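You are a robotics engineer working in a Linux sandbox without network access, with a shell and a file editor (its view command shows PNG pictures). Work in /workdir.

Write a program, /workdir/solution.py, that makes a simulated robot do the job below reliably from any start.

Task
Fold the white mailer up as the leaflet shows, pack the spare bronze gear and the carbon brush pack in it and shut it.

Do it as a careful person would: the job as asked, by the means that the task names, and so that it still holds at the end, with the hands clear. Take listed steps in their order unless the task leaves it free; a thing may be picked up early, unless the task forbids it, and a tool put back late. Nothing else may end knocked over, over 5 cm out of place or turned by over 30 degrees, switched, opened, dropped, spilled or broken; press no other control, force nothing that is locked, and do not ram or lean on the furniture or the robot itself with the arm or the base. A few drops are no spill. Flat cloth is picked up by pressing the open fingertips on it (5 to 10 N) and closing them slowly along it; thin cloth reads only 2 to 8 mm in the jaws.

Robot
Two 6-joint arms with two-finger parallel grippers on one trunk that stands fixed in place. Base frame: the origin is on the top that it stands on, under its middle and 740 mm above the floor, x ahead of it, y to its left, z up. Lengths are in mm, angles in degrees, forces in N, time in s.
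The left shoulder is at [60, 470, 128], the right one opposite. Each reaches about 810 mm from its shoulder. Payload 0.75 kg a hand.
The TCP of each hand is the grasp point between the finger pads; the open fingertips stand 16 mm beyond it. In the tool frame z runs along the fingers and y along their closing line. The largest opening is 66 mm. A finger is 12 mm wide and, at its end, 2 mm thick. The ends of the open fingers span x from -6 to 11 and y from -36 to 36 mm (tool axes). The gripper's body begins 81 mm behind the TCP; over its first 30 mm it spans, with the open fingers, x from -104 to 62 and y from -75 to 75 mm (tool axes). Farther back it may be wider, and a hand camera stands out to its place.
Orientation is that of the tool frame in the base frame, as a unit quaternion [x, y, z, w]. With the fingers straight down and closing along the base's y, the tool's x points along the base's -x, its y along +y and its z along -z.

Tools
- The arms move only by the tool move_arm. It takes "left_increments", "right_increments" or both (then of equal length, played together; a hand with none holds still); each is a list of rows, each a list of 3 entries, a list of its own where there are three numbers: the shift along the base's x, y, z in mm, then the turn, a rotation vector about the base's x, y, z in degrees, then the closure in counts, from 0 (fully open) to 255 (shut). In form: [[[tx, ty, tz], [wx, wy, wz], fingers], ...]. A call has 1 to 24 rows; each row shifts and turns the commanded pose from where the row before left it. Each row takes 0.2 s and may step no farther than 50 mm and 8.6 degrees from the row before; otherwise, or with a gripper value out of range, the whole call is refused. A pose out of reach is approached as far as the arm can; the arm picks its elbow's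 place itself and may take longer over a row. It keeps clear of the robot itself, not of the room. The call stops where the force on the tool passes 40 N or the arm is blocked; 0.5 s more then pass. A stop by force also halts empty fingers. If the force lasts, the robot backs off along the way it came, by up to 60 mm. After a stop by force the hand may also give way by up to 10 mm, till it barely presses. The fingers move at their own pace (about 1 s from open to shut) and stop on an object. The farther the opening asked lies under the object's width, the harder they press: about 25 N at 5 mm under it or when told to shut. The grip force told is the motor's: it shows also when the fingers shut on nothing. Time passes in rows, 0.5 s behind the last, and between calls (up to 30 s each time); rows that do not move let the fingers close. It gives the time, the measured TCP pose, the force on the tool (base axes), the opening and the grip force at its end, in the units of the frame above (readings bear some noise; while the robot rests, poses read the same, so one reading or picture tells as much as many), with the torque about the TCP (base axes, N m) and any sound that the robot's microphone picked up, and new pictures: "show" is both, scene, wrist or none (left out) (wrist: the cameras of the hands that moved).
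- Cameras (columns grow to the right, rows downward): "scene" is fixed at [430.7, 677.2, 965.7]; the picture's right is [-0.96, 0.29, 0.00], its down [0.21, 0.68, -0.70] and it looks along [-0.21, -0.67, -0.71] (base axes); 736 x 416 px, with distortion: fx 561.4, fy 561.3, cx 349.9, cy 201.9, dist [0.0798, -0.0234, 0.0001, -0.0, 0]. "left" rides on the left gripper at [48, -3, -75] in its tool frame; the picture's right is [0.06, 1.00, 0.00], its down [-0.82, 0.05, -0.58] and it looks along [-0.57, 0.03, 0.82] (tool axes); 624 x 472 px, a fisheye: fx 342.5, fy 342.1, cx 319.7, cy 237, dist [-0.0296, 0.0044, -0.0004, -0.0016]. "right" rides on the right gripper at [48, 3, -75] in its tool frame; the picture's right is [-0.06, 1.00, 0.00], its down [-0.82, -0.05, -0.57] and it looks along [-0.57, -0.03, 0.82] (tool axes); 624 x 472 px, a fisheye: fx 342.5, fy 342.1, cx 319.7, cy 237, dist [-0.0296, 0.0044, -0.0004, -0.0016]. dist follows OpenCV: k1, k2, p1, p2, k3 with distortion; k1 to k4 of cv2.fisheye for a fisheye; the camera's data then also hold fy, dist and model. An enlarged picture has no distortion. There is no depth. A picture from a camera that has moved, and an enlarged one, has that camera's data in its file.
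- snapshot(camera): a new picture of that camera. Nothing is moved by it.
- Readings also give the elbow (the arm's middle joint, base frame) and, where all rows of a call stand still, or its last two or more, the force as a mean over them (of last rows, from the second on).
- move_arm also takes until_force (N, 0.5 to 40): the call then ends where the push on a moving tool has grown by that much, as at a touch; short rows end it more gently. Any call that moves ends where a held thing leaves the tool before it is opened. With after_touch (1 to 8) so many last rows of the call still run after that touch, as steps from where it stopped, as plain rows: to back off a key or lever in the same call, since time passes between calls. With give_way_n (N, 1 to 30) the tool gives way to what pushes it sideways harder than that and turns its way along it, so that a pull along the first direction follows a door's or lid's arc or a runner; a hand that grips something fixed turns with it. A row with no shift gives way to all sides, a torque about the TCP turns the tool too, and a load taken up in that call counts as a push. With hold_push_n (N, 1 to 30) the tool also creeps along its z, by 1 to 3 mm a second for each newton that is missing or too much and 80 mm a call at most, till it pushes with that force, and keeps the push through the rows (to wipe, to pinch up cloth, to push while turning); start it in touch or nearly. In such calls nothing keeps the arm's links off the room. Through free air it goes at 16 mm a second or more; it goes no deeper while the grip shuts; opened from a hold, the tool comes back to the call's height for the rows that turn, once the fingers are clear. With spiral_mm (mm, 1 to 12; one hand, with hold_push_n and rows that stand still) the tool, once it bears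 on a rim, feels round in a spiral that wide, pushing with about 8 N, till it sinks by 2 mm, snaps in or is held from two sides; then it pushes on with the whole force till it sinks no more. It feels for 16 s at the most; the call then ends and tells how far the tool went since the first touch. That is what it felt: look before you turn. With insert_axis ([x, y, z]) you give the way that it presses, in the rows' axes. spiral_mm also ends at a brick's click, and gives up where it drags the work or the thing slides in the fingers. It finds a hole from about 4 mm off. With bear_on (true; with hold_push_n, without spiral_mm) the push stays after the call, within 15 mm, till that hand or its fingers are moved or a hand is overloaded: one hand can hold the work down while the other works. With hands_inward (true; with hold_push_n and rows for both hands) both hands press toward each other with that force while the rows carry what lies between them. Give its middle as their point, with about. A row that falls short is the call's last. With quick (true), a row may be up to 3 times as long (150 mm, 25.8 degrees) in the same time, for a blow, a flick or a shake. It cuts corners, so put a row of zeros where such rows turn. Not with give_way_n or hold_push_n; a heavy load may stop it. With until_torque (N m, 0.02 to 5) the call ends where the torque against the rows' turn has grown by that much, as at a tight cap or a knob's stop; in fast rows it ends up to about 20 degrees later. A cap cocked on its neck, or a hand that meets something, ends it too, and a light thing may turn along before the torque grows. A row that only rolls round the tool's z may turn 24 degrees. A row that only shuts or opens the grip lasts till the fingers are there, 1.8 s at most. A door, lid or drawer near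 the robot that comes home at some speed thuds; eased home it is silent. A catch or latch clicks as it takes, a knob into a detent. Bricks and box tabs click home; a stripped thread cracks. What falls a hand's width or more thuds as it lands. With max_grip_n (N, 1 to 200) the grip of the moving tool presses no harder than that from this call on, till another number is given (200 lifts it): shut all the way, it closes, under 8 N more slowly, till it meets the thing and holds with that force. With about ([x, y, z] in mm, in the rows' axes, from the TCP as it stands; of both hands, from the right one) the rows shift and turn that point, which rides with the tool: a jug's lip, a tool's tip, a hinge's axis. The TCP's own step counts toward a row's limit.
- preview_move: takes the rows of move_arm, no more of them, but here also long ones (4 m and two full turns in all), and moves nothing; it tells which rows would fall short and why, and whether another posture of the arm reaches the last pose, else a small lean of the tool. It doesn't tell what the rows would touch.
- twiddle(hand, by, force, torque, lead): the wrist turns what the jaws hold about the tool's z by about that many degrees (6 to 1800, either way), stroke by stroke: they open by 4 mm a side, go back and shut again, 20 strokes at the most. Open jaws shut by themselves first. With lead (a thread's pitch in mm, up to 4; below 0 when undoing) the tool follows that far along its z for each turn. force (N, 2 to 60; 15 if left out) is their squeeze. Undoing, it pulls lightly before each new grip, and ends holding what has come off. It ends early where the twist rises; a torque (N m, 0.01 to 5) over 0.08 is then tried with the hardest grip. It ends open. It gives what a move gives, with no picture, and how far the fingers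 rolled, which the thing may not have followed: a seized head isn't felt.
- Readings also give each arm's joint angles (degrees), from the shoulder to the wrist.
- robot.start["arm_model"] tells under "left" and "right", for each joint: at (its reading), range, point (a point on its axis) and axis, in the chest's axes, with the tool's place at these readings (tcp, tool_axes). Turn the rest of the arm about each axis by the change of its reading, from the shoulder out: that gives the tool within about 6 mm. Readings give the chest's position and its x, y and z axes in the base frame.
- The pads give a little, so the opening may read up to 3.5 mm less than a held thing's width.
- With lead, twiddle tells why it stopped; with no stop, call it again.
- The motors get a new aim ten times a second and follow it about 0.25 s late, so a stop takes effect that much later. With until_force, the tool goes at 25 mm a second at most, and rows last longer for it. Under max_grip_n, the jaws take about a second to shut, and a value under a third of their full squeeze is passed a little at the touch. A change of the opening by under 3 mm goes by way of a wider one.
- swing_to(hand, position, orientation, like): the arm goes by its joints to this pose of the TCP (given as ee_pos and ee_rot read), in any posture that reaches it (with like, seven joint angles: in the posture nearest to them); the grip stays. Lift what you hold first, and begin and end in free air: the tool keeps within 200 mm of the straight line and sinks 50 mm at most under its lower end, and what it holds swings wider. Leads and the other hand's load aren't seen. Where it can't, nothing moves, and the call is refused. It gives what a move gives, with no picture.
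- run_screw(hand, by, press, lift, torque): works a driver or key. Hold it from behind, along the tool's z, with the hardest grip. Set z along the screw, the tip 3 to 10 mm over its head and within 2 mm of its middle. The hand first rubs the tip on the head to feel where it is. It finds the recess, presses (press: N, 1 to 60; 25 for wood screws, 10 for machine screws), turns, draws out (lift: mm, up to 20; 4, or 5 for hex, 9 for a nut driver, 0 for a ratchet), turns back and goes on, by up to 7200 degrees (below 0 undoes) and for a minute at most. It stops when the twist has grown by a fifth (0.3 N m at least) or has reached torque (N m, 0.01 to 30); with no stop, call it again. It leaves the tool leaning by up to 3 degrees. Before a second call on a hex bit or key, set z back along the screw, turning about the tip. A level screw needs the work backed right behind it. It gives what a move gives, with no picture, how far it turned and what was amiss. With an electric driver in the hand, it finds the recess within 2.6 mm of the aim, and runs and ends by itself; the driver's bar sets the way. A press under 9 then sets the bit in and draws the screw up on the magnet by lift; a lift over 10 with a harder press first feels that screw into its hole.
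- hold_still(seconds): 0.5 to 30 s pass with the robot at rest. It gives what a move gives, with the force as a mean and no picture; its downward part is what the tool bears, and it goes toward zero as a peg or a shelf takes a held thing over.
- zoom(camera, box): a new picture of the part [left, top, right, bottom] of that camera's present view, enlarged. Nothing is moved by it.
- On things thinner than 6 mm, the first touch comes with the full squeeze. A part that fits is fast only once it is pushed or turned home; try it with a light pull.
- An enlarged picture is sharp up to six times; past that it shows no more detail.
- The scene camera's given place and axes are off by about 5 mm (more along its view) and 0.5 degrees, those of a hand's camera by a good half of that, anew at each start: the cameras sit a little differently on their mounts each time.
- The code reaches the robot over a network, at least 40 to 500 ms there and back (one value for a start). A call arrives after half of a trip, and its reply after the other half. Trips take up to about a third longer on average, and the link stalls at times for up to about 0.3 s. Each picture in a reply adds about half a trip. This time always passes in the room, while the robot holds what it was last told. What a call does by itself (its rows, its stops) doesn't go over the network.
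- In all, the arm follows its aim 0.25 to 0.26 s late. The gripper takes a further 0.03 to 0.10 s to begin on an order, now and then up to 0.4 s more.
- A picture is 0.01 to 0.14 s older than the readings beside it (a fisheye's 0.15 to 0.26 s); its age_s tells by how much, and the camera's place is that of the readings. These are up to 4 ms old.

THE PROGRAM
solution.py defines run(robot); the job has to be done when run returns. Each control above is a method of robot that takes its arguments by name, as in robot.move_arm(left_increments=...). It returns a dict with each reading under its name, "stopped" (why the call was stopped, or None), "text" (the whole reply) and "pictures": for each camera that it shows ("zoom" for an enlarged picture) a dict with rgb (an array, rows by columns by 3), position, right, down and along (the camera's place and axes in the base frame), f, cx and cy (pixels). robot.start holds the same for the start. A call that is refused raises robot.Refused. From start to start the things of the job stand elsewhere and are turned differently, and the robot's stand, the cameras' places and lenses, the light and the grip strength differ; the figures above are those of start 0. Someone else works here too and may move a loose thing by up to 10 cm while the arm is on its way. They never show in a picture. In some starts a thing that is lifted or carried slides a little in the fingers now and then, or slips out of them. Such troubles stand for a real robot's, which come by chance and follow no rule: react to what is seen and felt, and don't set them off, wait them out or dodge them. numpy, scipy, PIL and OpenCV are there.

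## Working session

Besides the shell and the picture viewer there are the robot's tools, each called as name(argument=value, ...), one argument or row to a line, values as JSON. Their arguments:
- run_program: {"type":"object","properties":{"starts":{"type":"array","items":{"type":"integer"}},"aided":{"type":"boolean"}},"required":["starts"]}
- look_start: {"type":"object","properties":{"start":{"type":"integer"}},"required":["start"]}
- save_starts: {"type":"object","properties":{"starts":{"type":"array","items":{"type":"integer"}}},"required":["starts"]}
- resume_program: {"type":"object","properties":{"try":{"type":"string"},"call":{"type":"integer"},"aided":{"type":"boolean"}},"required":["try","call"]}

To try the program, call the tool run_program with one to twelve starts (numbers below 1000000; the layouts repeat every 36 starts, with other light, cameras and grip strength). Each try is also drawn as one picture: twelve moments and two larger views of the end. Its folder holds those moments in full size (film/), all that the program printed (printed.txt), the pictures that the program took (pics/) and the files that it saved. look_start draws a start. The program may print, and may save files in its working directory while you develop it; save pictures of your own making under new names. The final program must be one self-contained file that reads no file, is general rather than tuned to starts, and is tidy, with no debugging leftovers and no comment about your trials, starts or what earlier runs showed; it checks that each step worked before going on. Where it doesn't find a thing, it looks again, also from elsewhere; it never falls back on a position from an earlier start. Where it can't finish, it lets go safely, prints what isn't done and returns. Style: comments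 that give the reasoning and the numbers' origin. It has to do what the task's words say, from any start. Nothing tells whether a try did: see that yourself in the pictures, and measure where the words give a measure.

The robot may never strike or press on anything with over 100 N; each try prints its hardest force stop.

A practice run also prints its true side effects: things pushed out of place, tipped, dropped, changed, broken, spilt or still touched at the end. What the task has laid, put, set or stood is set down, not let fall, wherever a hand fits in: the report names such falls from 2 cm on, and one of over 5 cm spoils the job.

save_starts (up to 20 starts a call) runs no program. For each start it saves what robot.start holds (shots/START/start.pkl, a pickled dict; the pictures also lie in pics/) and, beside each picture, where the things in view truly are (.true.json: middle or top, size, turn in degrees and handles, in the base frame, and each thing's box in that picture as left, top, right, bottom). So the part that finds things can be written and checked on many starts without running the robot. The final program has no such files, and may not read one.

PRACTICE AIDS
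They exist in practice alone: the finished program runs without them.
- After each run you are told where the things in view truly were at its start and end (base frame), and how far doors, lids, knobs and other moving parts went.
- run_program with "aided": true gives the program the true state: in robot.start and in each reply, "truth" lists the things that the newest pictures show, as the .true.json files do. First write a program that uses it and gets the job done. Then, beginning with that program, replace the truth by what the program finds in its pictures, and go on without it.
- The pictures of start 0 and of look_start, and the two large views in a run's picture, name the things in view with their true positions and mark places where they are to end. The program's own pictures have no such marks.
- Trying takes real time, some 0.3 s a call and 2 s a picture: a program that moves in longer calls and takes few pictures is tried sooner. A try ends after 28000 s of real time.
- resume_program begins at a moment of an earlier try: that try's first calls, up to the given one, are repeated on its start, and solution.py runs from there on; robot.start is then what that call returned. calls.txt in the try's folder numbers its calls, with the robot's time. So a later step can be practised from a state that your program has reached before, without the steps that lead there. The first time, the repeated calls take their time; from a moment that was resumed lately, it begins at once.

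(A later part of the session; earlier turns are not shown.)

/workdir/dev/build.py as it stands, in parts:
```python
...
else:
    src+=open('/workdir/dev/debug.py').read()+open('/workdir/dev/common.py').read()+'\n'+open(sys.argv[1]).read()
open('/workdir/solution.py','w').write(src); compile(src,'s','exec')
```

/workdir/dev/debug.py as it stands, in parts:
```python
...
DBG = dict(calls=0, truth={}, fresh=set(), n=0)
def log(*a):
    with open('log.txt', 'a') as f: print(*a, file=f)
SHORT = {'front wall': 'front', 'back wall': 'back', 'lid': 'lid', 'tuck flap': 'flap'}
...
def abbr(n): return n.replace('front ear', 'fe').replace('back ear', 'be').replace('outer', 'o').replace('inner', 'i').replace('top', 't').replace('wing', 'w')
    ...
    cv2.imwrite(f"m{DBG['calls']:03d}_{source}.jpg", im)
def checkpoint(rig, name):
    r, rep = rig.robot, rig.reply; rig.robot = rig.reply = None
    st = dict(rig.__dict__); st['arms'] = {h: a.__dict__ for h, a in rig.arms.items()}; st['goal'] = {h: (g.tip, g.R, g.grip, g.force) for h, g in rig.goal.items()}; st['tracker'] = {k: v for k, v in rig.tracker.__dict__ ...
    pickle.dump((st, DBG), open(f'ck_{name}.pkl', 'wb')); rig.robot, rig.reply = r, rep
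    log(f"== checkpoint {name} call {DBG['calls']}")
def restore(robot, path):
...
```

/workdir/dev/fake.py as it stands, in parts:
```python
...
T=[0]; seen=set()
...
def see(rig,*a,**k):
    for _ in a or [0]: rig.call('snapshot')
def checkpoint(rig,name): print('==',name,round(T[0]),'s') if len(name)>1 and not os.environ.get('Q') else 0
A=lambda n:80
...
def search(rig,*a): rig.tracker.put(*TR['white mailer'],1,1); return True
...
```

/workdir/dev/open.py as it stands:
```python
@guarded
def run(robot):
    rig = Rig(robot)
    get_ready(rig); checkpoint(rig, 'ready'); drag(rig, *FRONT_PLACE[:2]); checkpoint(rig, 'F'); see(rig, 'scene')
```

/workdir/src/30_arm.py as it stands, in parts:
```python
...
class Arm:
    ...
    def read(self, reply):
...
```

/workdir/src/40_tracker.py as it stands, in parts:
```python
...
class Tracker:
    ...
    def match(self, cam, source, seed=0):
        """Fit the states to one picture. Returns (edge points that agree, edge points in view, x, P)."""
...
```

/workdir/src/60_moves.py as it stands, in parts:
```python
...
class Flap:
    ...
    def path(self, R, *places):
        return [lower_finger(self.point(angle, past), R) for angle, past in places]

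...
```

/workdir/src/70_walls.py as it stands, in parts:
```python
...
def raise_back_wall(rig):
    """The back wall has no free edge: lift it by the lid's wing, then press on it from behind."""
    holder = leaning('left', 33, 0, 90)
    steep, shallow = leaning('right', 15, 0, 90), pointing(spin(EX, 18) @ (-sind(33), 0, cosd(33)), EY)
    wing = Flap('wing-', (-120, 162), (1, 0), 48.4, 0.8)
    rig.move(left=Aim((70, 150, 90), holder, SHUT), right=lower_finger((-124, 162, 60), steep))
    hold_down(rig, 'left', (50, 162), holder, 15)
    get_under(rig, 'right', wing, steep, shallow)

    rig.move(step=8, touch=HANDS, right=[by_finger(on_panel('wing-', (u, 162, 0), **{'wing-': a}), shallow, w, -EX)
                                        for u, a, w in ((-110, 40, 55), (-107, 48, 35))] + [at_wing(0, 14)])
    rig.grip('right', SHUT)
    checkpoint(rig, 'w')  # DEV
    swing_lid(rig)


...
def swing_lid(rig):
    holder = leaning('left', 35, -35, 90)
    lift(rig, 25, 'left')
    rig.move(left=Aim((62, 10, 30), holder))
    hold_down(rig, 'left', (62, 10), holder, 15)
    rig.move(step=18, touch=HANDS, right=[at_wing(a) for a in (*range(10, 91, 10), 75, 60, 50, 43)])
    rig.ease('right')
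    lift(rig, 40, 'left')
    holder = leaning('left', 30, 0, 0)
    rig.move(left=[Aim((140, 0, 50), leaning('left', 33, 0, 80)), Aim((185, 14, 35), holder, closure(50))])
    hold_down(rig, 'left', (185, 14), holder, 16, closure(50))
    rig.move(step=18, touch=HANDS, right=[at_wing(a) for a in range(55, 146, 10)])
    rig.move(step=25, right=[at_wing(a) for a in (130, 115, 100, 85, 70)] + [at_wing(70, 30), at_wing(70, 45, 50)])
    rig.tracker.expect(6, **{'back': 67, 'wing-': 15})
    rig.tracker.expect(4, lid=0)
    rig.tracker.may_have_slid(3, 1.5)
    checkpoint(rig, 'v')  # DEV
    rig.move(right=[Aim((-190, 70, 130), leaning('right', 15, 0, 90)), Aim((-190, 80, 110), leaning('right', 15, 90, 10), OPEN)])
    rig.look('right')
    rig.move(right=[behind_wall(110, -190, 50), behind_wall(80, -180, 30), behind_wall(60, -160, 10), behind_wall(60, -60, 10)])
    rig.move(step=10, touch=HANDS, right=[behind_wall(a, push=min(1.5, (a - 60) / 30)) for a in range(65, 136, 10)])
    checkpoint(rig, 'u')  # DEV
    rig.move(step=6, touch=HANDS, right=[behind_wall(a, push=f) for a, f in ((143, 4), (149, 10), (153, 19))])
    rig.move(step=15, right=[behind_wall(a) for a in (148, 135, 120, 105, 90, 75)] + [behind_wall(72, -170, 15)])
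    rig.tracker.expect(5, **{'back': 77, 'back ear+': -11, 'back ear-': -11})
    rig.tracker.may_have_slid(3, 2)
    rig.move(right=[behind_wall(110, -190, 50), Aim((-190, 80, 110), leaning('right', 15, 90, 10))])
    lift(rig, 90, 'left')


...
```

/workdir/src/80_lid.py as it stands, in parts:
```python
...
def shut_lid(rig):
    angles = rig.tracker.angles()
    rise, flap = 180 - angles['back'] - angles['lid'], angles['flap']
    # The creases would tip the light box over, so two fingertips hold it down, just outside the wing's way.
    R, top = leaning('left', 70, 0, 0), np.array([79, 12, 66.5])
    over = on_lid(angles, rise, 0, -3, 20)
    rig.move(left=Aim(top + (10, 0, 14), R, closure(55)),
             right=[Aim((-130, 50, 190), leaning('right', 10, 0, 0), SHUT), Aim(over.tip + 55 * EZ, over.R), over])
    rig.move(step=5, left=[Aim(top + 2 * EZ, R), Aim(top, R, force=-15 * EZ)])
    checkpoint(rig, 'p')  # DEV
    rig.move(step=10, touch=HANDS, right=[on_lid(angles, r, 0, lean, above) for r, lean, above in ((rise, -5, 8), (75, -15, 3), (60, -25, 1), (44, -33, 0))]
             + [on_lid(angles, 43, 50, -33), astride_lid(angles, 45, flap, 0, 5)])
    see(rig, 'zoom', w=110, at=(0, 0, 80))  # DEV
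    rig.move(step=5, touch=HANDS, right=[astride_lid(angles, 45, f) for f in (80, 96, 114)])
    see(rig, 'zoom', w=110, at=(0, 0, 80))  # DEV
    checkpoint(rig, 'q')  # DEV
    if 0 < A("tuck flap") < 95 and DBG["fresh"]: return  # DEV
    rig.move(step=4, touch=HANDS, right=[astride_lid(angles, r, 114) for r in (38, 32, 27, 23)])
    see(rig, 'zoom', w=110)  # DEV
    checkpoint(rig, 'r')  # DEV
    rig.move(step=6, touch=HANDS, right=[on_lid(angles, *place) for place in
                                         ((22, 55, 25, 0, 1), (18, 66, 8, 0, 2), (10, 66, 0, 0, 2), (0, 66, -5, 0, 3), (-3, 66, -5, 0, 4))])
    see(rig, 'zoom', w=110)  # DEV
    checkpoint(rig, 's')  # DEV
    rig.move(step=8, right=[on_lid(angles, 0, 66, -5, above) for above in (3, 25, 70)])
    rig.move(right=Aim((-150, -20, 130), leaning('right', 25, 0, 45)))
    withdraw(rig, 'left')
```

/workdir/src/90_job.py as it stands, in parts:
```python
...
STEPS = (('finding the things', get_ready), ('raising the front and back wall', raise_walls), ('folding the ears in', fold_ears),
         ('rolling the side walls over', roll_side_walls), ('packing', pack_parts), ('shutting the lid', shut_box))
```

run_program(
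  starts=[37,63,62,44],
  aided=true,
)

```text
start 37: the program ran to its end; ended at 83 s after 60 calls; force stops 0; side effects: none; picture: runs/072_start37/film.png
truly, at the start (base frame, mm): white mailer middle [179.0, 40.0, 2.0], turned 121.0 degrees; spare bronze gear middle [158.0, -294.0, 8.0], turned -13.0 degrees; white mailer inside top [176.0, 38.0, 3.0], turned 121.0 degrees; carbon brush pack middle [75.0, -135.0, 12.0], turned 38.0 degrees; white mailer left front ear middle [297.0, -7.0, 2.0], turned to -0.0 degrees (shut 90.0, open 0.0); white mailer left outer wall middle [237.0, -56.0, 2.0], turned to 0.0 degrees (shut 90.0, open 0.0); white mailer front wall middle [246.0, 81.0, 2.0], turned to -0.0 degrees (shut 90.0, open 0.0); white mailer left wall top middle [254.0, -84.0, 2.0], turned to 0.0 degrees (shut 90.0, open 0.0); white mailer left inner wall middle [270.0, -111.0, 2.0], turned to 0.0 degrees (shut 90.0, open 0.0); white mailer left back ear middle [166.0, -86.0, 2.0], turned to 0.0 degrees (shut 90.0, open 0.0); white mailer back wall middle [112.0, 0.0, 2.0], turned to -0.0 degrees (shut 90.0, open 0.0); white mailer right front ear middle [192.0, 167.0, 2.0], turned to -0.0 degrees (shut 90.0, open 0.0); white mailer right outer wall middle [121.0, 137.0, 2.0], turned to -0.0 degrees (shut 90.0, open 0.0); white mailer left lid wing middle [95.0, -119.0, 2.0], turned to -0.0 degrees (shut 90.0, open 0.0); white mailer right back ear middle [61.0, 88.0, 2.0], turned to 0.0 degrees (shut 90.0, open 0.0); white mailer lid middle [47.0, -39.0, 2.0], turned to -0.0 degrees (shut 90.0, open 0.0)
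truly, at the end (base frame, mm): white mailer middle [190.0, 4.0, 2.0], turned 90.0 degrees; spare bronze gear middle [158.0, -294.0, 8.0], turned -13.0 degrees; white mailer inside top [186.0, 4.0, 3.0], turned 90.0 degrees; carbon brush pack middle [253.0, -333.0, 9.0], turned 31.0 degrees; white mailer left inner wall middle [191.0, -172.0, 2.0], turned to 0.1 degrees (shut 90.0, open 0.0); white mailer right inner wall middle [189.0, 181.0, 2.0], turned to 0.2 degrees (shut 90.0, open 0.0); white mailer left wall top middle [191.0, -141.0, 2.0], turned to -0.1 degrees (shut 90.0, open 0.0); white mailer right wall top middle [190.0, 149.0, 2.0], turned to -0.2 degrees (shut 90.0, open 0.0); white mailer left outer wall middle [191.0, -108.0, 2.0], turned to 0.0 degrees (shut 90.0, open 0.0); white mailer right outer wall middle [190.0, 117.0, 2.0], turned to 0.0 degrees (shut 90.0, open 0.0); white mailer left back ear middle [114.0, -97.0, 2.0], turned to 0.1 degrees (shut 90.0, open 0.0); white mailer left front ear middle [268.0, -96.0, 2.0], turned to 0.0 degrees (shut 90.0, open 0.0); white mailer right front ear middle [266.0, 106.0, 2.0], turned to 0.0 degrees (shut 90.0, open 0.0); white mailer right back ear middle [113.0, 105.0, 2.0], turned to 0.0 degrees (shut 90.0, open 0.0); white mailer left lid wing middle [37.0, -90.0, 2.0], turned to 0.0 degrees (shut 90.0, open 0.0); white mailer right lid wing middle [35.0, 96.0, 2.0], turned to 0.0 degrees (shut 90.0, open 0.0)
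truly, parts that move: white mailer left front ear turns from 90 (shut) to 0 (open) degrees: -0 at the start, -0 to -0 on the way, 0 at the end; white mailer left outer wall turns from 90 (shut) to 0 (open) degrees: 0 at the start, 0 to 0 on the way, 0 at the end; white mailer front wall turns from 90 (shut) to 0 (open) degrees: -0 at the start, -0 to -0 on the way, 0 at the end; white mailer left wall top turns from 90 (shut) to 0 (open) degrees: 0 at the start, -0.2 to 0 on the way, -0.1 at the end; white mailer left inner wall turns from 90 (shut) to 0 (open) degrees: 0 at the start, 0 to 0.2 on the way, 0.1 at the end; white mailer left back ear turns from 90 (shut) to 0 (open) degrees: 0 at the start, 0 to 0.1 on the way, 0.1 at the end; white mailer back wall turns from 90 (shut) to 0 (open) degrees: -0 at the start, -0 to -0 on the way, 0 at the end; white mailer right front ear turns from 90 (shut) to 0 (open) degrees: -0 at the start, -0 to -0 on the way, 0 at the end

start 63: the program ran to its end; ended at 99 s after 72 calls; force stops 0; side effects: none; picture: runs/072_start63/film.png
truly, at the start (base frame, mm): white mailer middle [173.0, 36.0, 2.0], turned 79.0 degrees; spare bronze gear middle [207.0, -268.0, 8.0], turned -6.0 degrees; white mailer inside top [169.0, 37.0, 3.0], turned 79.0 degrees; white mailer front wall middle [249.0, 21.0, 2.0], turned to 0.0 degrees (shut 90.0, open 0.0); white mailer left front ear middle [229.0, -78.0, 2.0], turned to -0.0 degrees (shut 90.0, open 0.0); white mailer right front ear middle [268.0, 121.0, 2.0], turned to -0.0 degrees (shut 90.0, open 0.0); white mailer left outer wall middle [151.0, -74.0, 2.0], turned to -0.0 degrees (shut 90.0, open 0.0); white mailer right outer wall middle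 [195.0, 146.0, 2.0], turned to -0.0 degrees (shut 90.0, open 0.0); white mailer left wall top middle [145.0, -106.0, 2.0], turned to -0.0 degrees (shut 90.0, open 0.0); white mailer right wall top middle [201.0, 178.0, 2.0], turned to -0.0 degrees (shut 90.0, open 0.0); white mailer back wall middle [96.0, 51.0, 2.0], turned to -0.0 degrees (shut 90.0, open 0.0); white mailer left inner wall middle [139.0, -137.0, 2.0], turned to -0.0 degrees (shut 90.0, open 0.0); white mailer left back ear middle [78.0, -48.0, 2.0], turned to 0.0 degrees (shut 90.0, open 0.0); white mailer right inner wall middle [207.0, 209.0, 2.0], turned to -0.0 degrees (shut 90.0, open 0.0); white mailer right back ear middle [118.0, 150.0, 2.0], turned to 0.0 degrees (shut 90.0, open 0.0); white mailer lid middle [22.0, 66.0, 2.0], turned to -0.0 degrees (shut 90.0, open 0.0)
truly, at the end (base frame, mm): white mailer middle [185.0, 6.0, 2.0], turned 89.0 degrees; spare bronze gear middle [246.0, -335.0, 8.0], turned -25.0 degrees; white mailer inside top [181.0, 6.0, 3.0], turned 89.0 degrees; carbon brush pack middle [162.0, -317.0, 9.0], turned -40.0 degrees; white mailer left inner wall middle [183.0, -170.0, 2.0], turned to 0.1 degrees (shut 90.0, open 0.0); white mailer right inner wall middle [186.0, 183.0, 2.0], turned to 0.1 degrees (shut 90.0, open 0.0); white mailer left wall top middle [183.0, -139.0, 2.0], turned to -0.1 degrees (shut 90.0, open 0.0); white mailer right wall top middle [186.0, 151.0, 2.0], turned to -0.1 degrees (shut 90.0, open 0.0); white mailer right outer wall middle [186.0, 119.0, 2.0], turned to 0.0 degrees (shut 90.0, open 0.0); white mailer left outer wall middle [183.0, -106.0, 2.0], turned to 0.0 degrees (shut 90.0, open 0.0); white mailer left front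 ear middle [260.0, -96.0, 2.0], turned to 0.0 degrees (shut 90.0, open 0.0); white mailer right front ear middle [262.0, 107.0, 2.0], turned to 0.0 degrees (shut 90.0, open 0.0); white mailer right back ear middle [109.0, 108.0, 2.0], turned to 0.0 degrees (shut 90.0, open 0.0); white mailer left back ear middle [107.0, -94.0, 2.0], turned to 0.0 degrees (shut 90.0, open 0.0); white mailer right lid wing middle [31.0, 101.0, 2.0], turned to 0.0 degrees (shut 90.0, open 0.0); white mailer left lid wing middle [29.0, -85.0, 2.0], turned to 0.0 degrees (shut 90.0, open 0.0)
truly, parts that move: white mailer front wall turns from 90 (shut) to 0 (open) degrees: 0 at the start, 0 to 0 on the way, 0 at the end; white mailer left front ear turns from 90 (shut) to 0 (open) degrees: -0 at the start, -0 to -0 on the way, 0 at the end; white mailer right front ear turns from 90 (shut) to 0 (open) degrees: -0 at the start, -0 to -0 on the way, 0 at the end; white mailer left outer wall turns from 90 (shut) to 0 (open) degrees: -0 at the start, -0 to -0 on the way, 0 at the end; white mailer right outer wall turns from 90 (shut) to 0 (open) degrees: -0 at the start, -0 to -0 on the way, 0 at the end; white mailer left wall top turns from 90 (shut) to 0 (open) degrees: -0 at the start, -0.1 to -0 on the way, -0.1 at the end; white mailer right wall top turns from 90 (shut) to 0 (open) degrees: -0 at the start, -0.2 to -0 on the way, -0.1 at the end; white mailer back wall turns from 90 (shut) to 0 (open) degrees: -0 at the start, -0 to -0 on the way, -0 at the end

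start 62: the program ran to its end; ended at 111 s after 80 calls; force stops 0; side effects: none; picture: runs/072_start62/film.png
truly, at the start (base frame, mm): white mailer middle [191.0, 117.0, 2.0], turned 55.0 degrees; spare bronze gear middle [15.0, -146.0, 8.0], turned -125.0 degrees; white mailer inside top [188.0, 119.0, 3.0], turned 55.0 degrees; carbon brush pack middle [217.0, -126.0, 9.0], turned -134.0 degrees; white mailer left front ear middle [197.0, -10.0, 2.0], turned to -0.0 degrees (shut 90.0, open 0.0); white mailer front wall middle [255.0, 73.0, 2.0], turned to 0.0 degrees (shut 90.0, open 0.0); white mailer left wall top middle [109.0, -2.0, 2.0], turned to -0.0 degrees (shut 90.0, open 0.0); white mailer left outer wall middle [128.0, 25.0, 2.0], turned to -0.0 degrees (shut 90.0, open 0.0); white mailer left inner wall middle [91.0, -28.0, 2.0], turned to -0.0 degrees (shut 90.0, open 0.0); white mailer right outer wall middle [255.0, 210.0, 2.0], turned to -0.0 degrees (shut 90.0, open 0.0); white mailer right wall top middle [274.0, 236.0, 2.0], turned to -0.0 degrees (shut 90.0, open 0.0); white mailer right front ear middle [312.0, 157.0, 2.0], turned to -0.0 degrees (shut 90.0, open 0.0); white mailer right inner wall middle [292.0, 262.0, 2.0], turned to -0.0 degrees (shut 90.0, open 0.0); white mailer right back ear middle [186.0, 244.0, 2.0], turned to 0.0 degrees (shut 90.0, open 0.0); white mailer left back ear middle [71.0, 77.0, 2.0], turned to 0.0 degrees (shut 90.0, open 0.0); white mailer back wall middle [127.0, 162.0, 2.0], turned to -0.0 degrees (shut 90.0, open 0.0)
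truly, at the end (base frame, mm): white mailer middle [190.0, 4.0, 2.0], turned 91.0 degrees; spare bronze gear middle [254.0, -336.0, 8.0], turned -145.0 degrees; white mailer inside top [186.0, 4.0, 3.0], turned 91.0 degrees; carbon brush pack middle [169.0, -320.0, 9.0], turned -130.0 degrees; white mailer right inner wall middle [187.0, 180.0, 2.0], turned to 0.2 degrees (shut 90.0, open 0.0); white mailer left inner wall middle [193.0, -172.0, 2.0], turned to 0.1 degrees (shut 90.0, open 0.0); white mailer right wall top middle [188.0, 149.0, 2.0], turned to -0.2 degrees (shut 90.0, open 0.0); white mailer left wall top middle [193.0, -141.0, 2.0], turned to -0.1 degrees (shut 90.0, open 0.0); white mailer right outer wall middle [188.0, 116.0, 2.0], turned to 0.0 degrees (shut 90.0, open 0.0); white mailer left outer wall middle [192.0, -109.0, 2.0], turned to 0.0 degrees (shut 90.0, open 0.0); white mailer right front ear middle [265.0, 106.0, 2.0], turned to 0.0 degrees (shut 90.0, open 0.0); white mailer left front ear middle [268.0, -96.0, 2.0], turned to 0.0 degrees (shut 90.0, open 0.0); white mailer left back ear middle [115.0, -99.0, 2.0], turned to 0.1 degrees (shut 90.0, open 0.0); white mailer right back ear middle [112.0, 104.0, 2.0], turned to 0.0 degrees (shut 90.0, open 0.0); white mailer left lid wing middle [37.0, -92.0, 2.0], turned to 0.1 degrees (shut 90.0, open 0.0); white mailer right lid wing middle [34.0, 94.0, 2.0], turned to 0.0 degrees (shut 90.0, open 0.0)
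truly, parts that move: white mailer left front ear turns from 90 (shut) to 0 (open) degrees: -0 at the start, -0.1 to -0 on the way, 0 at the end; white mailer front wall turns from 90 (shut) to 0 (open) degrees: 0 at the start, -0.1 to 0 on the way, -0 at the end; white mailer left wall top turns from 90 (shut) to 0 (open) degrees: -0 at the start, -0.1 to -0 on the way, -0.1 at the end; white mailer left outer wall turns from 90 (shut) to 0 (open) degrees: -0 at the start, -0 to -0 on the way, 0 at the end; white mailer left inner wall turns from 90 (shut) to 0 (open) degrees: -0 at the start, -0 to 0.1 on the way, 0.1 at the end; white mailer right outer wall turns from 90 (shut) to 0 (open) degrees: -0 at the start, -0 to -0 on the way, 0 at the end; white mailer right wall top turns from 90 (shut) to 0 (open) degrees: -0 at the start, -0.3 to -0 on the way, -0.2 at the end; white mailer right front ear turns from 90 (shut) to 0 (open) degrees: -0 at the start, -0 to -0 on the way, 0 at the end

start 44: the program ran to its end; ended at 55 s after 39 calls; force stops 0; side effects: none; picture: runs/072_start44/film.png
truly, at the start (base frame, mm): white mailer middle [148.0, -18.0, 2.0], turned 98.0 degrees; spare bronze gear middle [59.0, -282.0, 8.0], turned -42.0 degrees; white mailer inside top [145.0, -19.0, 3.0], turned 98.0 degrees; carbon brush pack middle [236.0, -333.0, 9.0], turned 26.0 degrees; white mailer left inner wall middle [173.0, -193.0, 2.0], turned to -0.0 degrees (shut 90.0, open 0.0); white mailer left wall top middle [168.0, -162.0, 2.0], turned to -0.0 degrees (shut 90.0, open 0.0); white mailer left front ear middle [238.0, -108.0, 2.0], turned to -0.0 degrees (shut 90.0, open 0.0); white mailer left outer wall middle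 [164.0, -130.0, 2.0], turned to -0.0 degrees (shut 90.0, open 0.0)
truly, at the end (base frame, mm): white mailer middle [184.0, 7.0, 2.0], turned 92.0 degrees; spare bronze gear middle [59.0, -282.0, 8.0], turned -42.0 degrees; white mailer inside top [180.0, 7.0, 3.0], turned 92.0 degrees; carbon brush pack middle [236.0, -333.0, 9.0], turned 26.0 degrees; white mailer left inner wall middle [189.0, -169.0, 2.0], turned to 0.1 degrees (shut 90.0, open 0.0); white mailer right inner wall middle [179.0, 183.0, 2.0], turned to 0.1 degrees (shut 90.0, open 0.0); white mailer left wall top middle [188.0, -138.0, 2.0], turned to -0.2 degrees (shut 90.0, open 0.0); white mailer right wall top middle [180.0, 152.0, 2.0], turned to -0.1 degrees (shut 90.0, open 0.0); white mailer left outer wall middle [187.0, -105.0, 2.0], turned to 0.0 degrees (shut 90.0, open 0.0); white mailer right outer wall middle [181.0, 120.0, 2.0], turned to 0.0 degrees (shut 90.0, open 0.0); white mailer right front ear middle [257.0, 110.0, 2.0], turned to 0.0 degrees (shut 90.0, open 0.0); white mailer left front ear middle [263.0, -92.0, 2.0], turned to 0.0 degrees (shut 90.0, open 0.0); white mailer left back ear middle [110.0, -96.0, 2.0], turned to 0.0 degrees (shut 90.0, open 0.0); white mailer right back ear middle [104.0, 106.0, 2.0], turned to 0.0 degrees (shut 90.0, open 0.0); white mailer left lid wing middle [32.0, -90.0, 2.0], turned to 0.0 degrees (shut 90.0, open 0.0); white mailer front wall middle [261.0, 9.0, 2.0], turned to 0.0 degrees (shut 90.0, open 0.0)
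truly, parts that move: white mailer left inner wall turns from 90 (shut) to 0 (open) degrees: -0 at the start, -0 to 0.2 on the way, 0.1 at the end; white mailer left wall top turns from 90 (shut) to 0 (open) degrees: -0 at the start, -0.2 to -0 on the way, -0.2 at the end; white mailer left front ear turns from 90 (shut) to 0 (open) degrees: -0 at the start, -0 to -0 on the way, 0 at the end; white mailer left outer wall turns from 90 (shut) to 0 (open) degrees: -0 at the start, -0 to -0 on the way, 0 at the end; white mailer right inner wall turns from 90 (shut) to 0 (open) degrees: -0 at the start, -0 to 0.1 on the way, 0.1 at the end; white mailer right wall top turns from 90 (shut) to 0 (open) degrees: -0 at the start, -0.1 to -0 on the way, -0.1 at the end; white mailer right front ear turns from 90 (shut) to 0 (open) degrees: -0 at the start, -0 to -0 on the way, 0 at the end; white mailer right outer wall turns from 90 (shut) to 0 (open) degrees: -0 at the start, -0 to -0 on the way, 0 at the end
```

```bash
cd /workdir; for d in $(ls -d runs/* | tail -4); do echo $d; stat -c '%w %y' $d/log.txt | cut -c12-19,47-55; grep -v '^#[0-9]* [0-9]*s/' $d/log.txt | cut -c1-150 | head -50; tail -2 $d/log.txt | cut -c1-200; done
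```

```text
runs/072_start37
17:52:40 17:55:44
   search scene 190.0 [204.  52. 120.]
#3 match scene 301/354 ok (198.1,46.4) y121.2 sd[9.7 9. ]  | 
left fingers [1.2 0.1 3.1] 0.67968684
#6 match left 297/305 ok (184.5,40.8) y121.3 sd[5.  4.8]  | 
right fingers [-3.1  2.8 -1.2] 0.68997747
#7 match right 346/355 ok (181.8,39.6) y121.1 sd[3.9 3.5]  | 
#10 match left 193/205 ok (180.7,40.2) y121.2 sd[3.2 2.8]  | 
#11 match right 224/225 ok (179.8,41.1) y121.0 sd[2.3 2.4]  | 
#14 match left 300/317 ok (180.1,41.1) y121.0 sd[2. 2.]  | 
#15 match right 230/244 ok (178.7,41.2) y120.9 sd[1.6 1.9]  | 
#18 match left 346/376 ok (178.8,42.6) y120.9 sd[1.3 1.6]  | 
#19 match right 251/280 ok (178.1,40.5) y120.8 sd[1.  1.4]  | 
left fingers [1.2 0.3 3.8] 0.7136825
#22 match left 316/330 ok (178.2,40.4) y120.8 sd[1.  1.3]  | 
right fingers [-3.2  2.5 -1.2] 0.73712784
#23 match right 241/275 ok (178.4,40.8) y120.8 sd[0.9 1.3]  | 
left [-0.3  0.6  0.7  1.2 -0.  -1.1 -0.1 -0.2 -0.1  0.2] [1.4 0.3 3.6] [ 0.1 -0.1  0. ]
right [ 0.5  1.4  0.1 -2.8  1.4 -1.7 -0.  -0.3 -0.2  0.3] [-3.3  2.7 -1.1] [ 0.1 -0.  -0.1]
== checkpoint cal call 23
   spot right brush pack [  71.  -133.    38.8] 0.99 gear [ 156. -293.    0.] 0.98
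   spot right brush pack [  70.  -133.    37.1] 1.00 gear [ 151. -289.    0.] 0.82
#42 match left 238/238 ok (178.3,40.7) y120.8 sd[0.9 1.3]  | 
#43 match right 235/236 ok (178.1,40.6) y120.8 sd[0.9 1.3]  | 
== checkpoint ready call 43
#50 match left 270/270 ok (188.8,6.2) y92.7 sd[1.3 1.3]  | 
#51 match right 262/262 ok (188.6,5.5) y92.6 sd[0.9 1.2]  | 
#58 match left 269/269 ok (187.6,3.8) y90.0 sd[1.2 1.2]  | 
#59 match right 258/258 ok (187.5,3.5) y90.0 sd[0.9 1.2]  | 
== checkpoint F call 59
#60 see scene | 
== checkpoint F call 59
#60 see scene | 
runs/072_start44
17:52:40 17:54:45
   search scene 123.0 [152. -16.  99.]
#3 match scene 271/328 ok (158.7,-24.7) y97.8 sd[7.1 6.8]  | 
left fingers [-2.2  0.8 -2. ] 0.63128614
#6 match left 350/350 ok (154.1,-23.6) y97.9 sd[4.6 4.2]  | 
right fingers [ 0.9 -2.9  3.8] 0.6690337
#7 match right 368/375 ok (150.2,-19.6) y97.8 sd[3.6 3.4]  | 
#10 match left 224/224 ok (150.0,-19.9) y97.8 sd[2.9 2.8]  | 
#11 match right 239/239 ok (149.3,-19.0) y97.7 sd[2.3 2.4]  | 
#14 match left 304/310 ok (150.6,-19.8) y97.6 sd[1.9 2.2]  | 
#15 match right 284/300 ok (149.8,-18.7) y97.5 sd[1.5 1.9]  | 
#18 match left 314/324 ok (149.9,-18.1) y97.5 sd[1.3 1.6]  | 
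#19 match right 321/356 ok (149.9,-19.2) y97.5 sd[1.  1.4]  | 
left fingers [-1.8  0.8 -1.7] 0.66853076
#22 match left 353/357 ok (149.9,-19.5) y97.5 sd[0.9 1.3]  | 
right fingers [ 1.2 -2.8  4.2] 0.6718398
#23 match right 312/327 ok (149.9,-19.4) y97.5 sd[0.9 1.3]  | 
left [-0.   0.4  0.6  1.2 -0.8  0.2 -0.  -0.3 -0.1  0.3] [-2.   1.  -1.7] [ 0.1 -0.1 -0. ]
right [-1.2 -0.1  1.1  2.4  0.4 -1.  -0.  -0.2 -0.1  0.3] [ 1.3 -3.2  4.2] [-0.2 -0.3  0. ]
== checkpoint cal call 23
   spot right gear [  59. -279.    0.] 0.95 brush pack [ 234.  -332.    25.4] 1.00
#29 match left 229/234 ok (149.9,-19.5) y97.6 sd[0.8 1.3]  | 
#30 match right 222/228 ok (149.7,-19.4) y97.5 sd[0.8 1.3]  | 
== checkpoint ready call 30
#37 match left 229/244 ok (184.8,5.7) y91.3 sd[1.2 1.2]  | 
#38 match right 269/270 ok (184.1,5.8) y91.2 sd[0.9 1.2]  | 
== checkpoint F call 38
#39 see scene | 
== checkpoint F call 38
#39 see scene | 
runs/072_start62
17:52:39 17:56:31
   search scene 146.0 [196. 116.  57.]
#3 match scene 340/340 ok (195.6,122.4) y55.7 sd[6.5 6.3]  | 
left fingers [-0.2 -0.1 -2.9] 0.6966999
#6 match left 345/347 ok (193.8,117.7) y55.7 sd[4.2 4.2]  | 
right fingers [1.5 0.  0.2] 0.6769579
#7 match right 306/308 ok (190.7,118.8) y55.5 sd[3.5 3.1]  | 
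#10 match left 228/229 ok (191.7,118.4) y55.5 sd[2.7 2.2]  | 
#11 match right 219/219 ok (190.9,118.9) y55.4 sd[2.1 2. ]  | 
#14 match left 270/274 ok (191.1,119.6) y55.4 sd[1.9 1.4]  | 
#15 match right 338/341 ok (189.8,119.7) y55.2 sd[1.5 1.4]  | 
#18 match left 280/283 ok (190.3,119.5) y55.1 sd[1.2 1.2]  | 
#19 match right 375/376 ok (190.2,119.1) y55.1 sd[0.9 1.1]  | 
left fingers [ 0.2 -0.1 -2.3] 0.73664576
#22 match left 268/277 ok (190.2,118.9) y55.1 sd[0.9 1. ]  | 
right fingers [ 1.4 -0.2 -0.2] 0.7436072
#23 match right 288/292 ok (190.3,119.2) y55.1 sd[0.8 1. ]  | 
left [-0.1 -0.3  1.5  0.8 -0.7 -0.8  0.  -0.3 -0.   0.4] [ 0.1  0.3 -2.4] [ 0.1 -0.2 -0. ]
right [-0.8 -0.1  0.4  2.4  1.  -0.4  0.  -0.3 -0.1  0.4] [ 1.  -0.3 -0.1] [-0.1  0.1  0. ]
== checkpoint cal call 23
   spot right brush pack [ 213.  -119.    46.3] 0.53
   spot right brush pack [ 214.  -118.    42.9] 0.56
   spot right brush pack [ 214.  -120.    46.3] 0.99 gear [  10. -139.    0.] 0.96
   spot right gear [   9. -144.    0.] 1.00
   spot right brush pack [ 213.  -123.    43.8] 1.00
#62 match left 262/263 ok (190.5,119.0) y55.1 sd[0.8 1. ]  | 
#63 match right 194/195 ok (190.3,119.0) y55.1 sd[0.8 1. ]  | 
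== checkpoint ready call 63
#70 match left 262/269 ok (189.4,10.3) y86.8 sd[1.3 1.2]  | 
#71 match right 259/264 ok (188.1,10.1) y86.6 sd[0.9 1. ]  | 
#78 match left 265/272 ok (188.0,4.8) y90.6 sd[1.2 1.1]  | 
#79 match right 261/263 ok (187.4,4.6) y90.6 sd[0.9 1. ]  | 
== checkpoint F call 79
#80 see scene | 
== checkpoint F call 79
#80 see scene | 
runs/072_start63
17:52:40 17:55:58
   search scene 177.0 [168.  24.  78.]
#3 match scene 310/358 ok (176.0,41.7) y78.6 sd[9.5 7.3]  | 
left fingers [ 4.1  1.8 -4.9] 0.7204017
#6 match left 358/364 ok (172.3,34.6) y78.6 sd[5.1 4.5]  | 
right fingers [ 6.1  0.2 -4.4] 0.6606893
#7 match right 345/353 ok (177.3,34.7) y78.8 sd[3.8 3.4]  | 
#10 match left 270/270 ok (178.0,32.1) y78.9 sd[3.1 2.7]  | 
#11 match right 252/258 ok (177.6,31.8) y78.8 sd[2.2 2.4]  | 
#14 match left 254/279 ok (177.5,31.4) y78.9 sd[2. 2.]  | 
#15 match right 292/302 ok (177.8,32.2) y78.9 sd[1.5 1.9]  | 
#18 match left 342/357 ok (177.2,35.7) y79.1 sd[1.3 1.6]  | 
#19 match right 306/318 ok (176.9,35.2) y79.0 sd[0.9 1.4]  | 
left fingers [ 4.2  1.9 -5.1] 0.76973885
#22 match left 347/358 ok (176.9,35.1) y79.0 sd[0.9 1.3]  | 
right fingers [ 6.5  0.  -5.7] 0.6950528
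#23 match right 315/344 ok (177.1,35.3) y79.0 sd[0.8 1.3]  | 
left [-1.4  0.3  1.   3.  -0.8 -0.8 -0.  -0.2 -0.3  0.3] [ 3.8  1.8 -4.9] [-0.1  0.  -0. ]
right [ 1.2  0.3  0.3 -2.3 -1.6  2.2  0.  -0.3 -0.1  0.3] [ 6.1  0.  -4.9] [ 0. -0.  0.]
== checkpoint cal call 23
   spot right brush pack [  32.  -138.    86.3] 0.66 gear [ 213. -265.    0.] 1.00
   spot right brush pack [  32.  -138.    85.4] 0.66 gear [ 213. -265.    0.] 1.00
   spot right brush pack [  30.  -139.    87.1] 1.00 gear [ 211. -267.    0.] 0.95
   spot right gear [ 212. -269.    0.] 1.00
   spot right brush pack [  29.  -143.    87.9] 1.00
#62 match left 272/272 ok (177.0,35.2) y79.0 sd[0.8 1.3]  | 
#63 match right 230/230 ok (176.9,35.2) y79.0 sd[0.8 1.2]  | 
== checkpoint ready call 63
#70 match left 267/267 ok (187.6,4.6) y89.7 sd[1.2 1.3]  | 
#71 match right 272/272 ok (187.4,4.8) y89.6 sd[0.9 1.2]  | 
== checkpoint F call 71
#72 see scene | 
== checkpoint F call 71
#72 see scene | 
```

```bash
cd /workdir
python3 - <<'E'
s=open('/workdir/dev/debug.py').read()
s=s.replace('''def checkpoint(rig, name):
''','''def checkpoint(rig, name):
    if len(name) > 3: see(rig, 'zoom', w=130)
''').replace('''    log(f"== checkpoint {name} call {DBG['calls']}")''','''    T = DBG['truth']; m = T.get('white mailer')
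    state = ' '.join(f"{abbr(SHORT[n[13:]])}={t['now']:.0f}" for n, t in sorted(T.items()) if abs(t.get('now', 0)) > 2.5)
    log(f"== checkpoint {name} call {DBG['calls']} {DBG['clock']:.0f}s", f"M({m['centre'][0]:.0f},{m['centre'][1]:.0f}) y{m['yaw']:.0f}" if m else '', state)''')
open('/workdir/dev/debug.py','w').write(s)
s=open('/workdir/src/70_walls.py').read()
s=s.replace("checkpoint(rig, 'w')","checkpoint(rig, 'bw')").replace("checkpoint(rig, 'v')","checkpoint(rig, 'bv')").replace("checkpoint(rig, 'u')","checkpoint(rig, 'bu')")
open('/workdir/src/70_walls.py','w').write(s)
s=open('/workdir/src/75_hems.py').read()
for k in 'ghop': s=s.replace(f"checkpoint(self.rig, '{k}')",f"checkpoint(self.rig, '{k}' + self.hand[0])")
open('/workdir/src/75_hems.py','w').write(s)
s=open('/workdir/src/80_lid.py').read()
s=s.replace('''    if 0 < A("tuck flap") < 95 and DBG["fresh"]: return  # DEV\n''','')
open('/workdir/src/80_lid.py','w').write(s)
E
cat > dev/sum.py <<'E'
# summary of a group of runs: python3 dev/sum.py [number] [all]
import glob,sys,re,os
n=sys.argv[1] if len(sys.argv)>1 else sorted(glob.glob('/workdir/runs/*'))[-1].split('/')[-1][:3]
for d in sorted(glob.glob(f'/workdir/runs/{n}_*')):
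    L=open(d+'/log.txt').read().split('\n') if os.path.exists(d+'/log.txt') else []; o=[]; prev={}; call=0
    for l in L:
        m=re.match(r'#(\d+)',l)
        if m: call=m.group(1)
        if l.startswith('== checkpoint'):
            w=l.split(); cur=dict(x.split('=') for x in w[5:] if '=' in x)
            if len(w[2])>3:
                ch=' '.join(f'{k}={v}' for k,v in cur.items() if abs(float(v)-float(prev.get(k,0)))>4); prev=cur
                o.append(f'[{w[2][:9]} c{w[4]} {ch}]')
        elif 'BAD' in l: o.append(f'B{call}')
        elif 'force on the tool passed' in l: o.append(f'STOP{call}:'+re.search(r'at (\d+) N',l).group(1))
        elif 'held thing' in l: o.append(f'h{call}')
        elif 'heard' in l: o.append(l.split('heard:')[1].strip()[:8]+f'@{call}')
        elif l.startswith('   !'): o.append(f'!{call}:'+l[5:45])
        elif l.startswith(('Trouble','NOTE')) or 'Error' in l or 'Refused' in l: o.append(f'<<{call} {l[:110]}>>')
    print(os.path.basename(d),' '.join(o))
E
python3 dev/build.py dev/full.py; Q=1 python3 dev/fake.py 5 | tail -3
```

```text
#304  r rail-flap -1
#307  l jointstep -23
time 620
```

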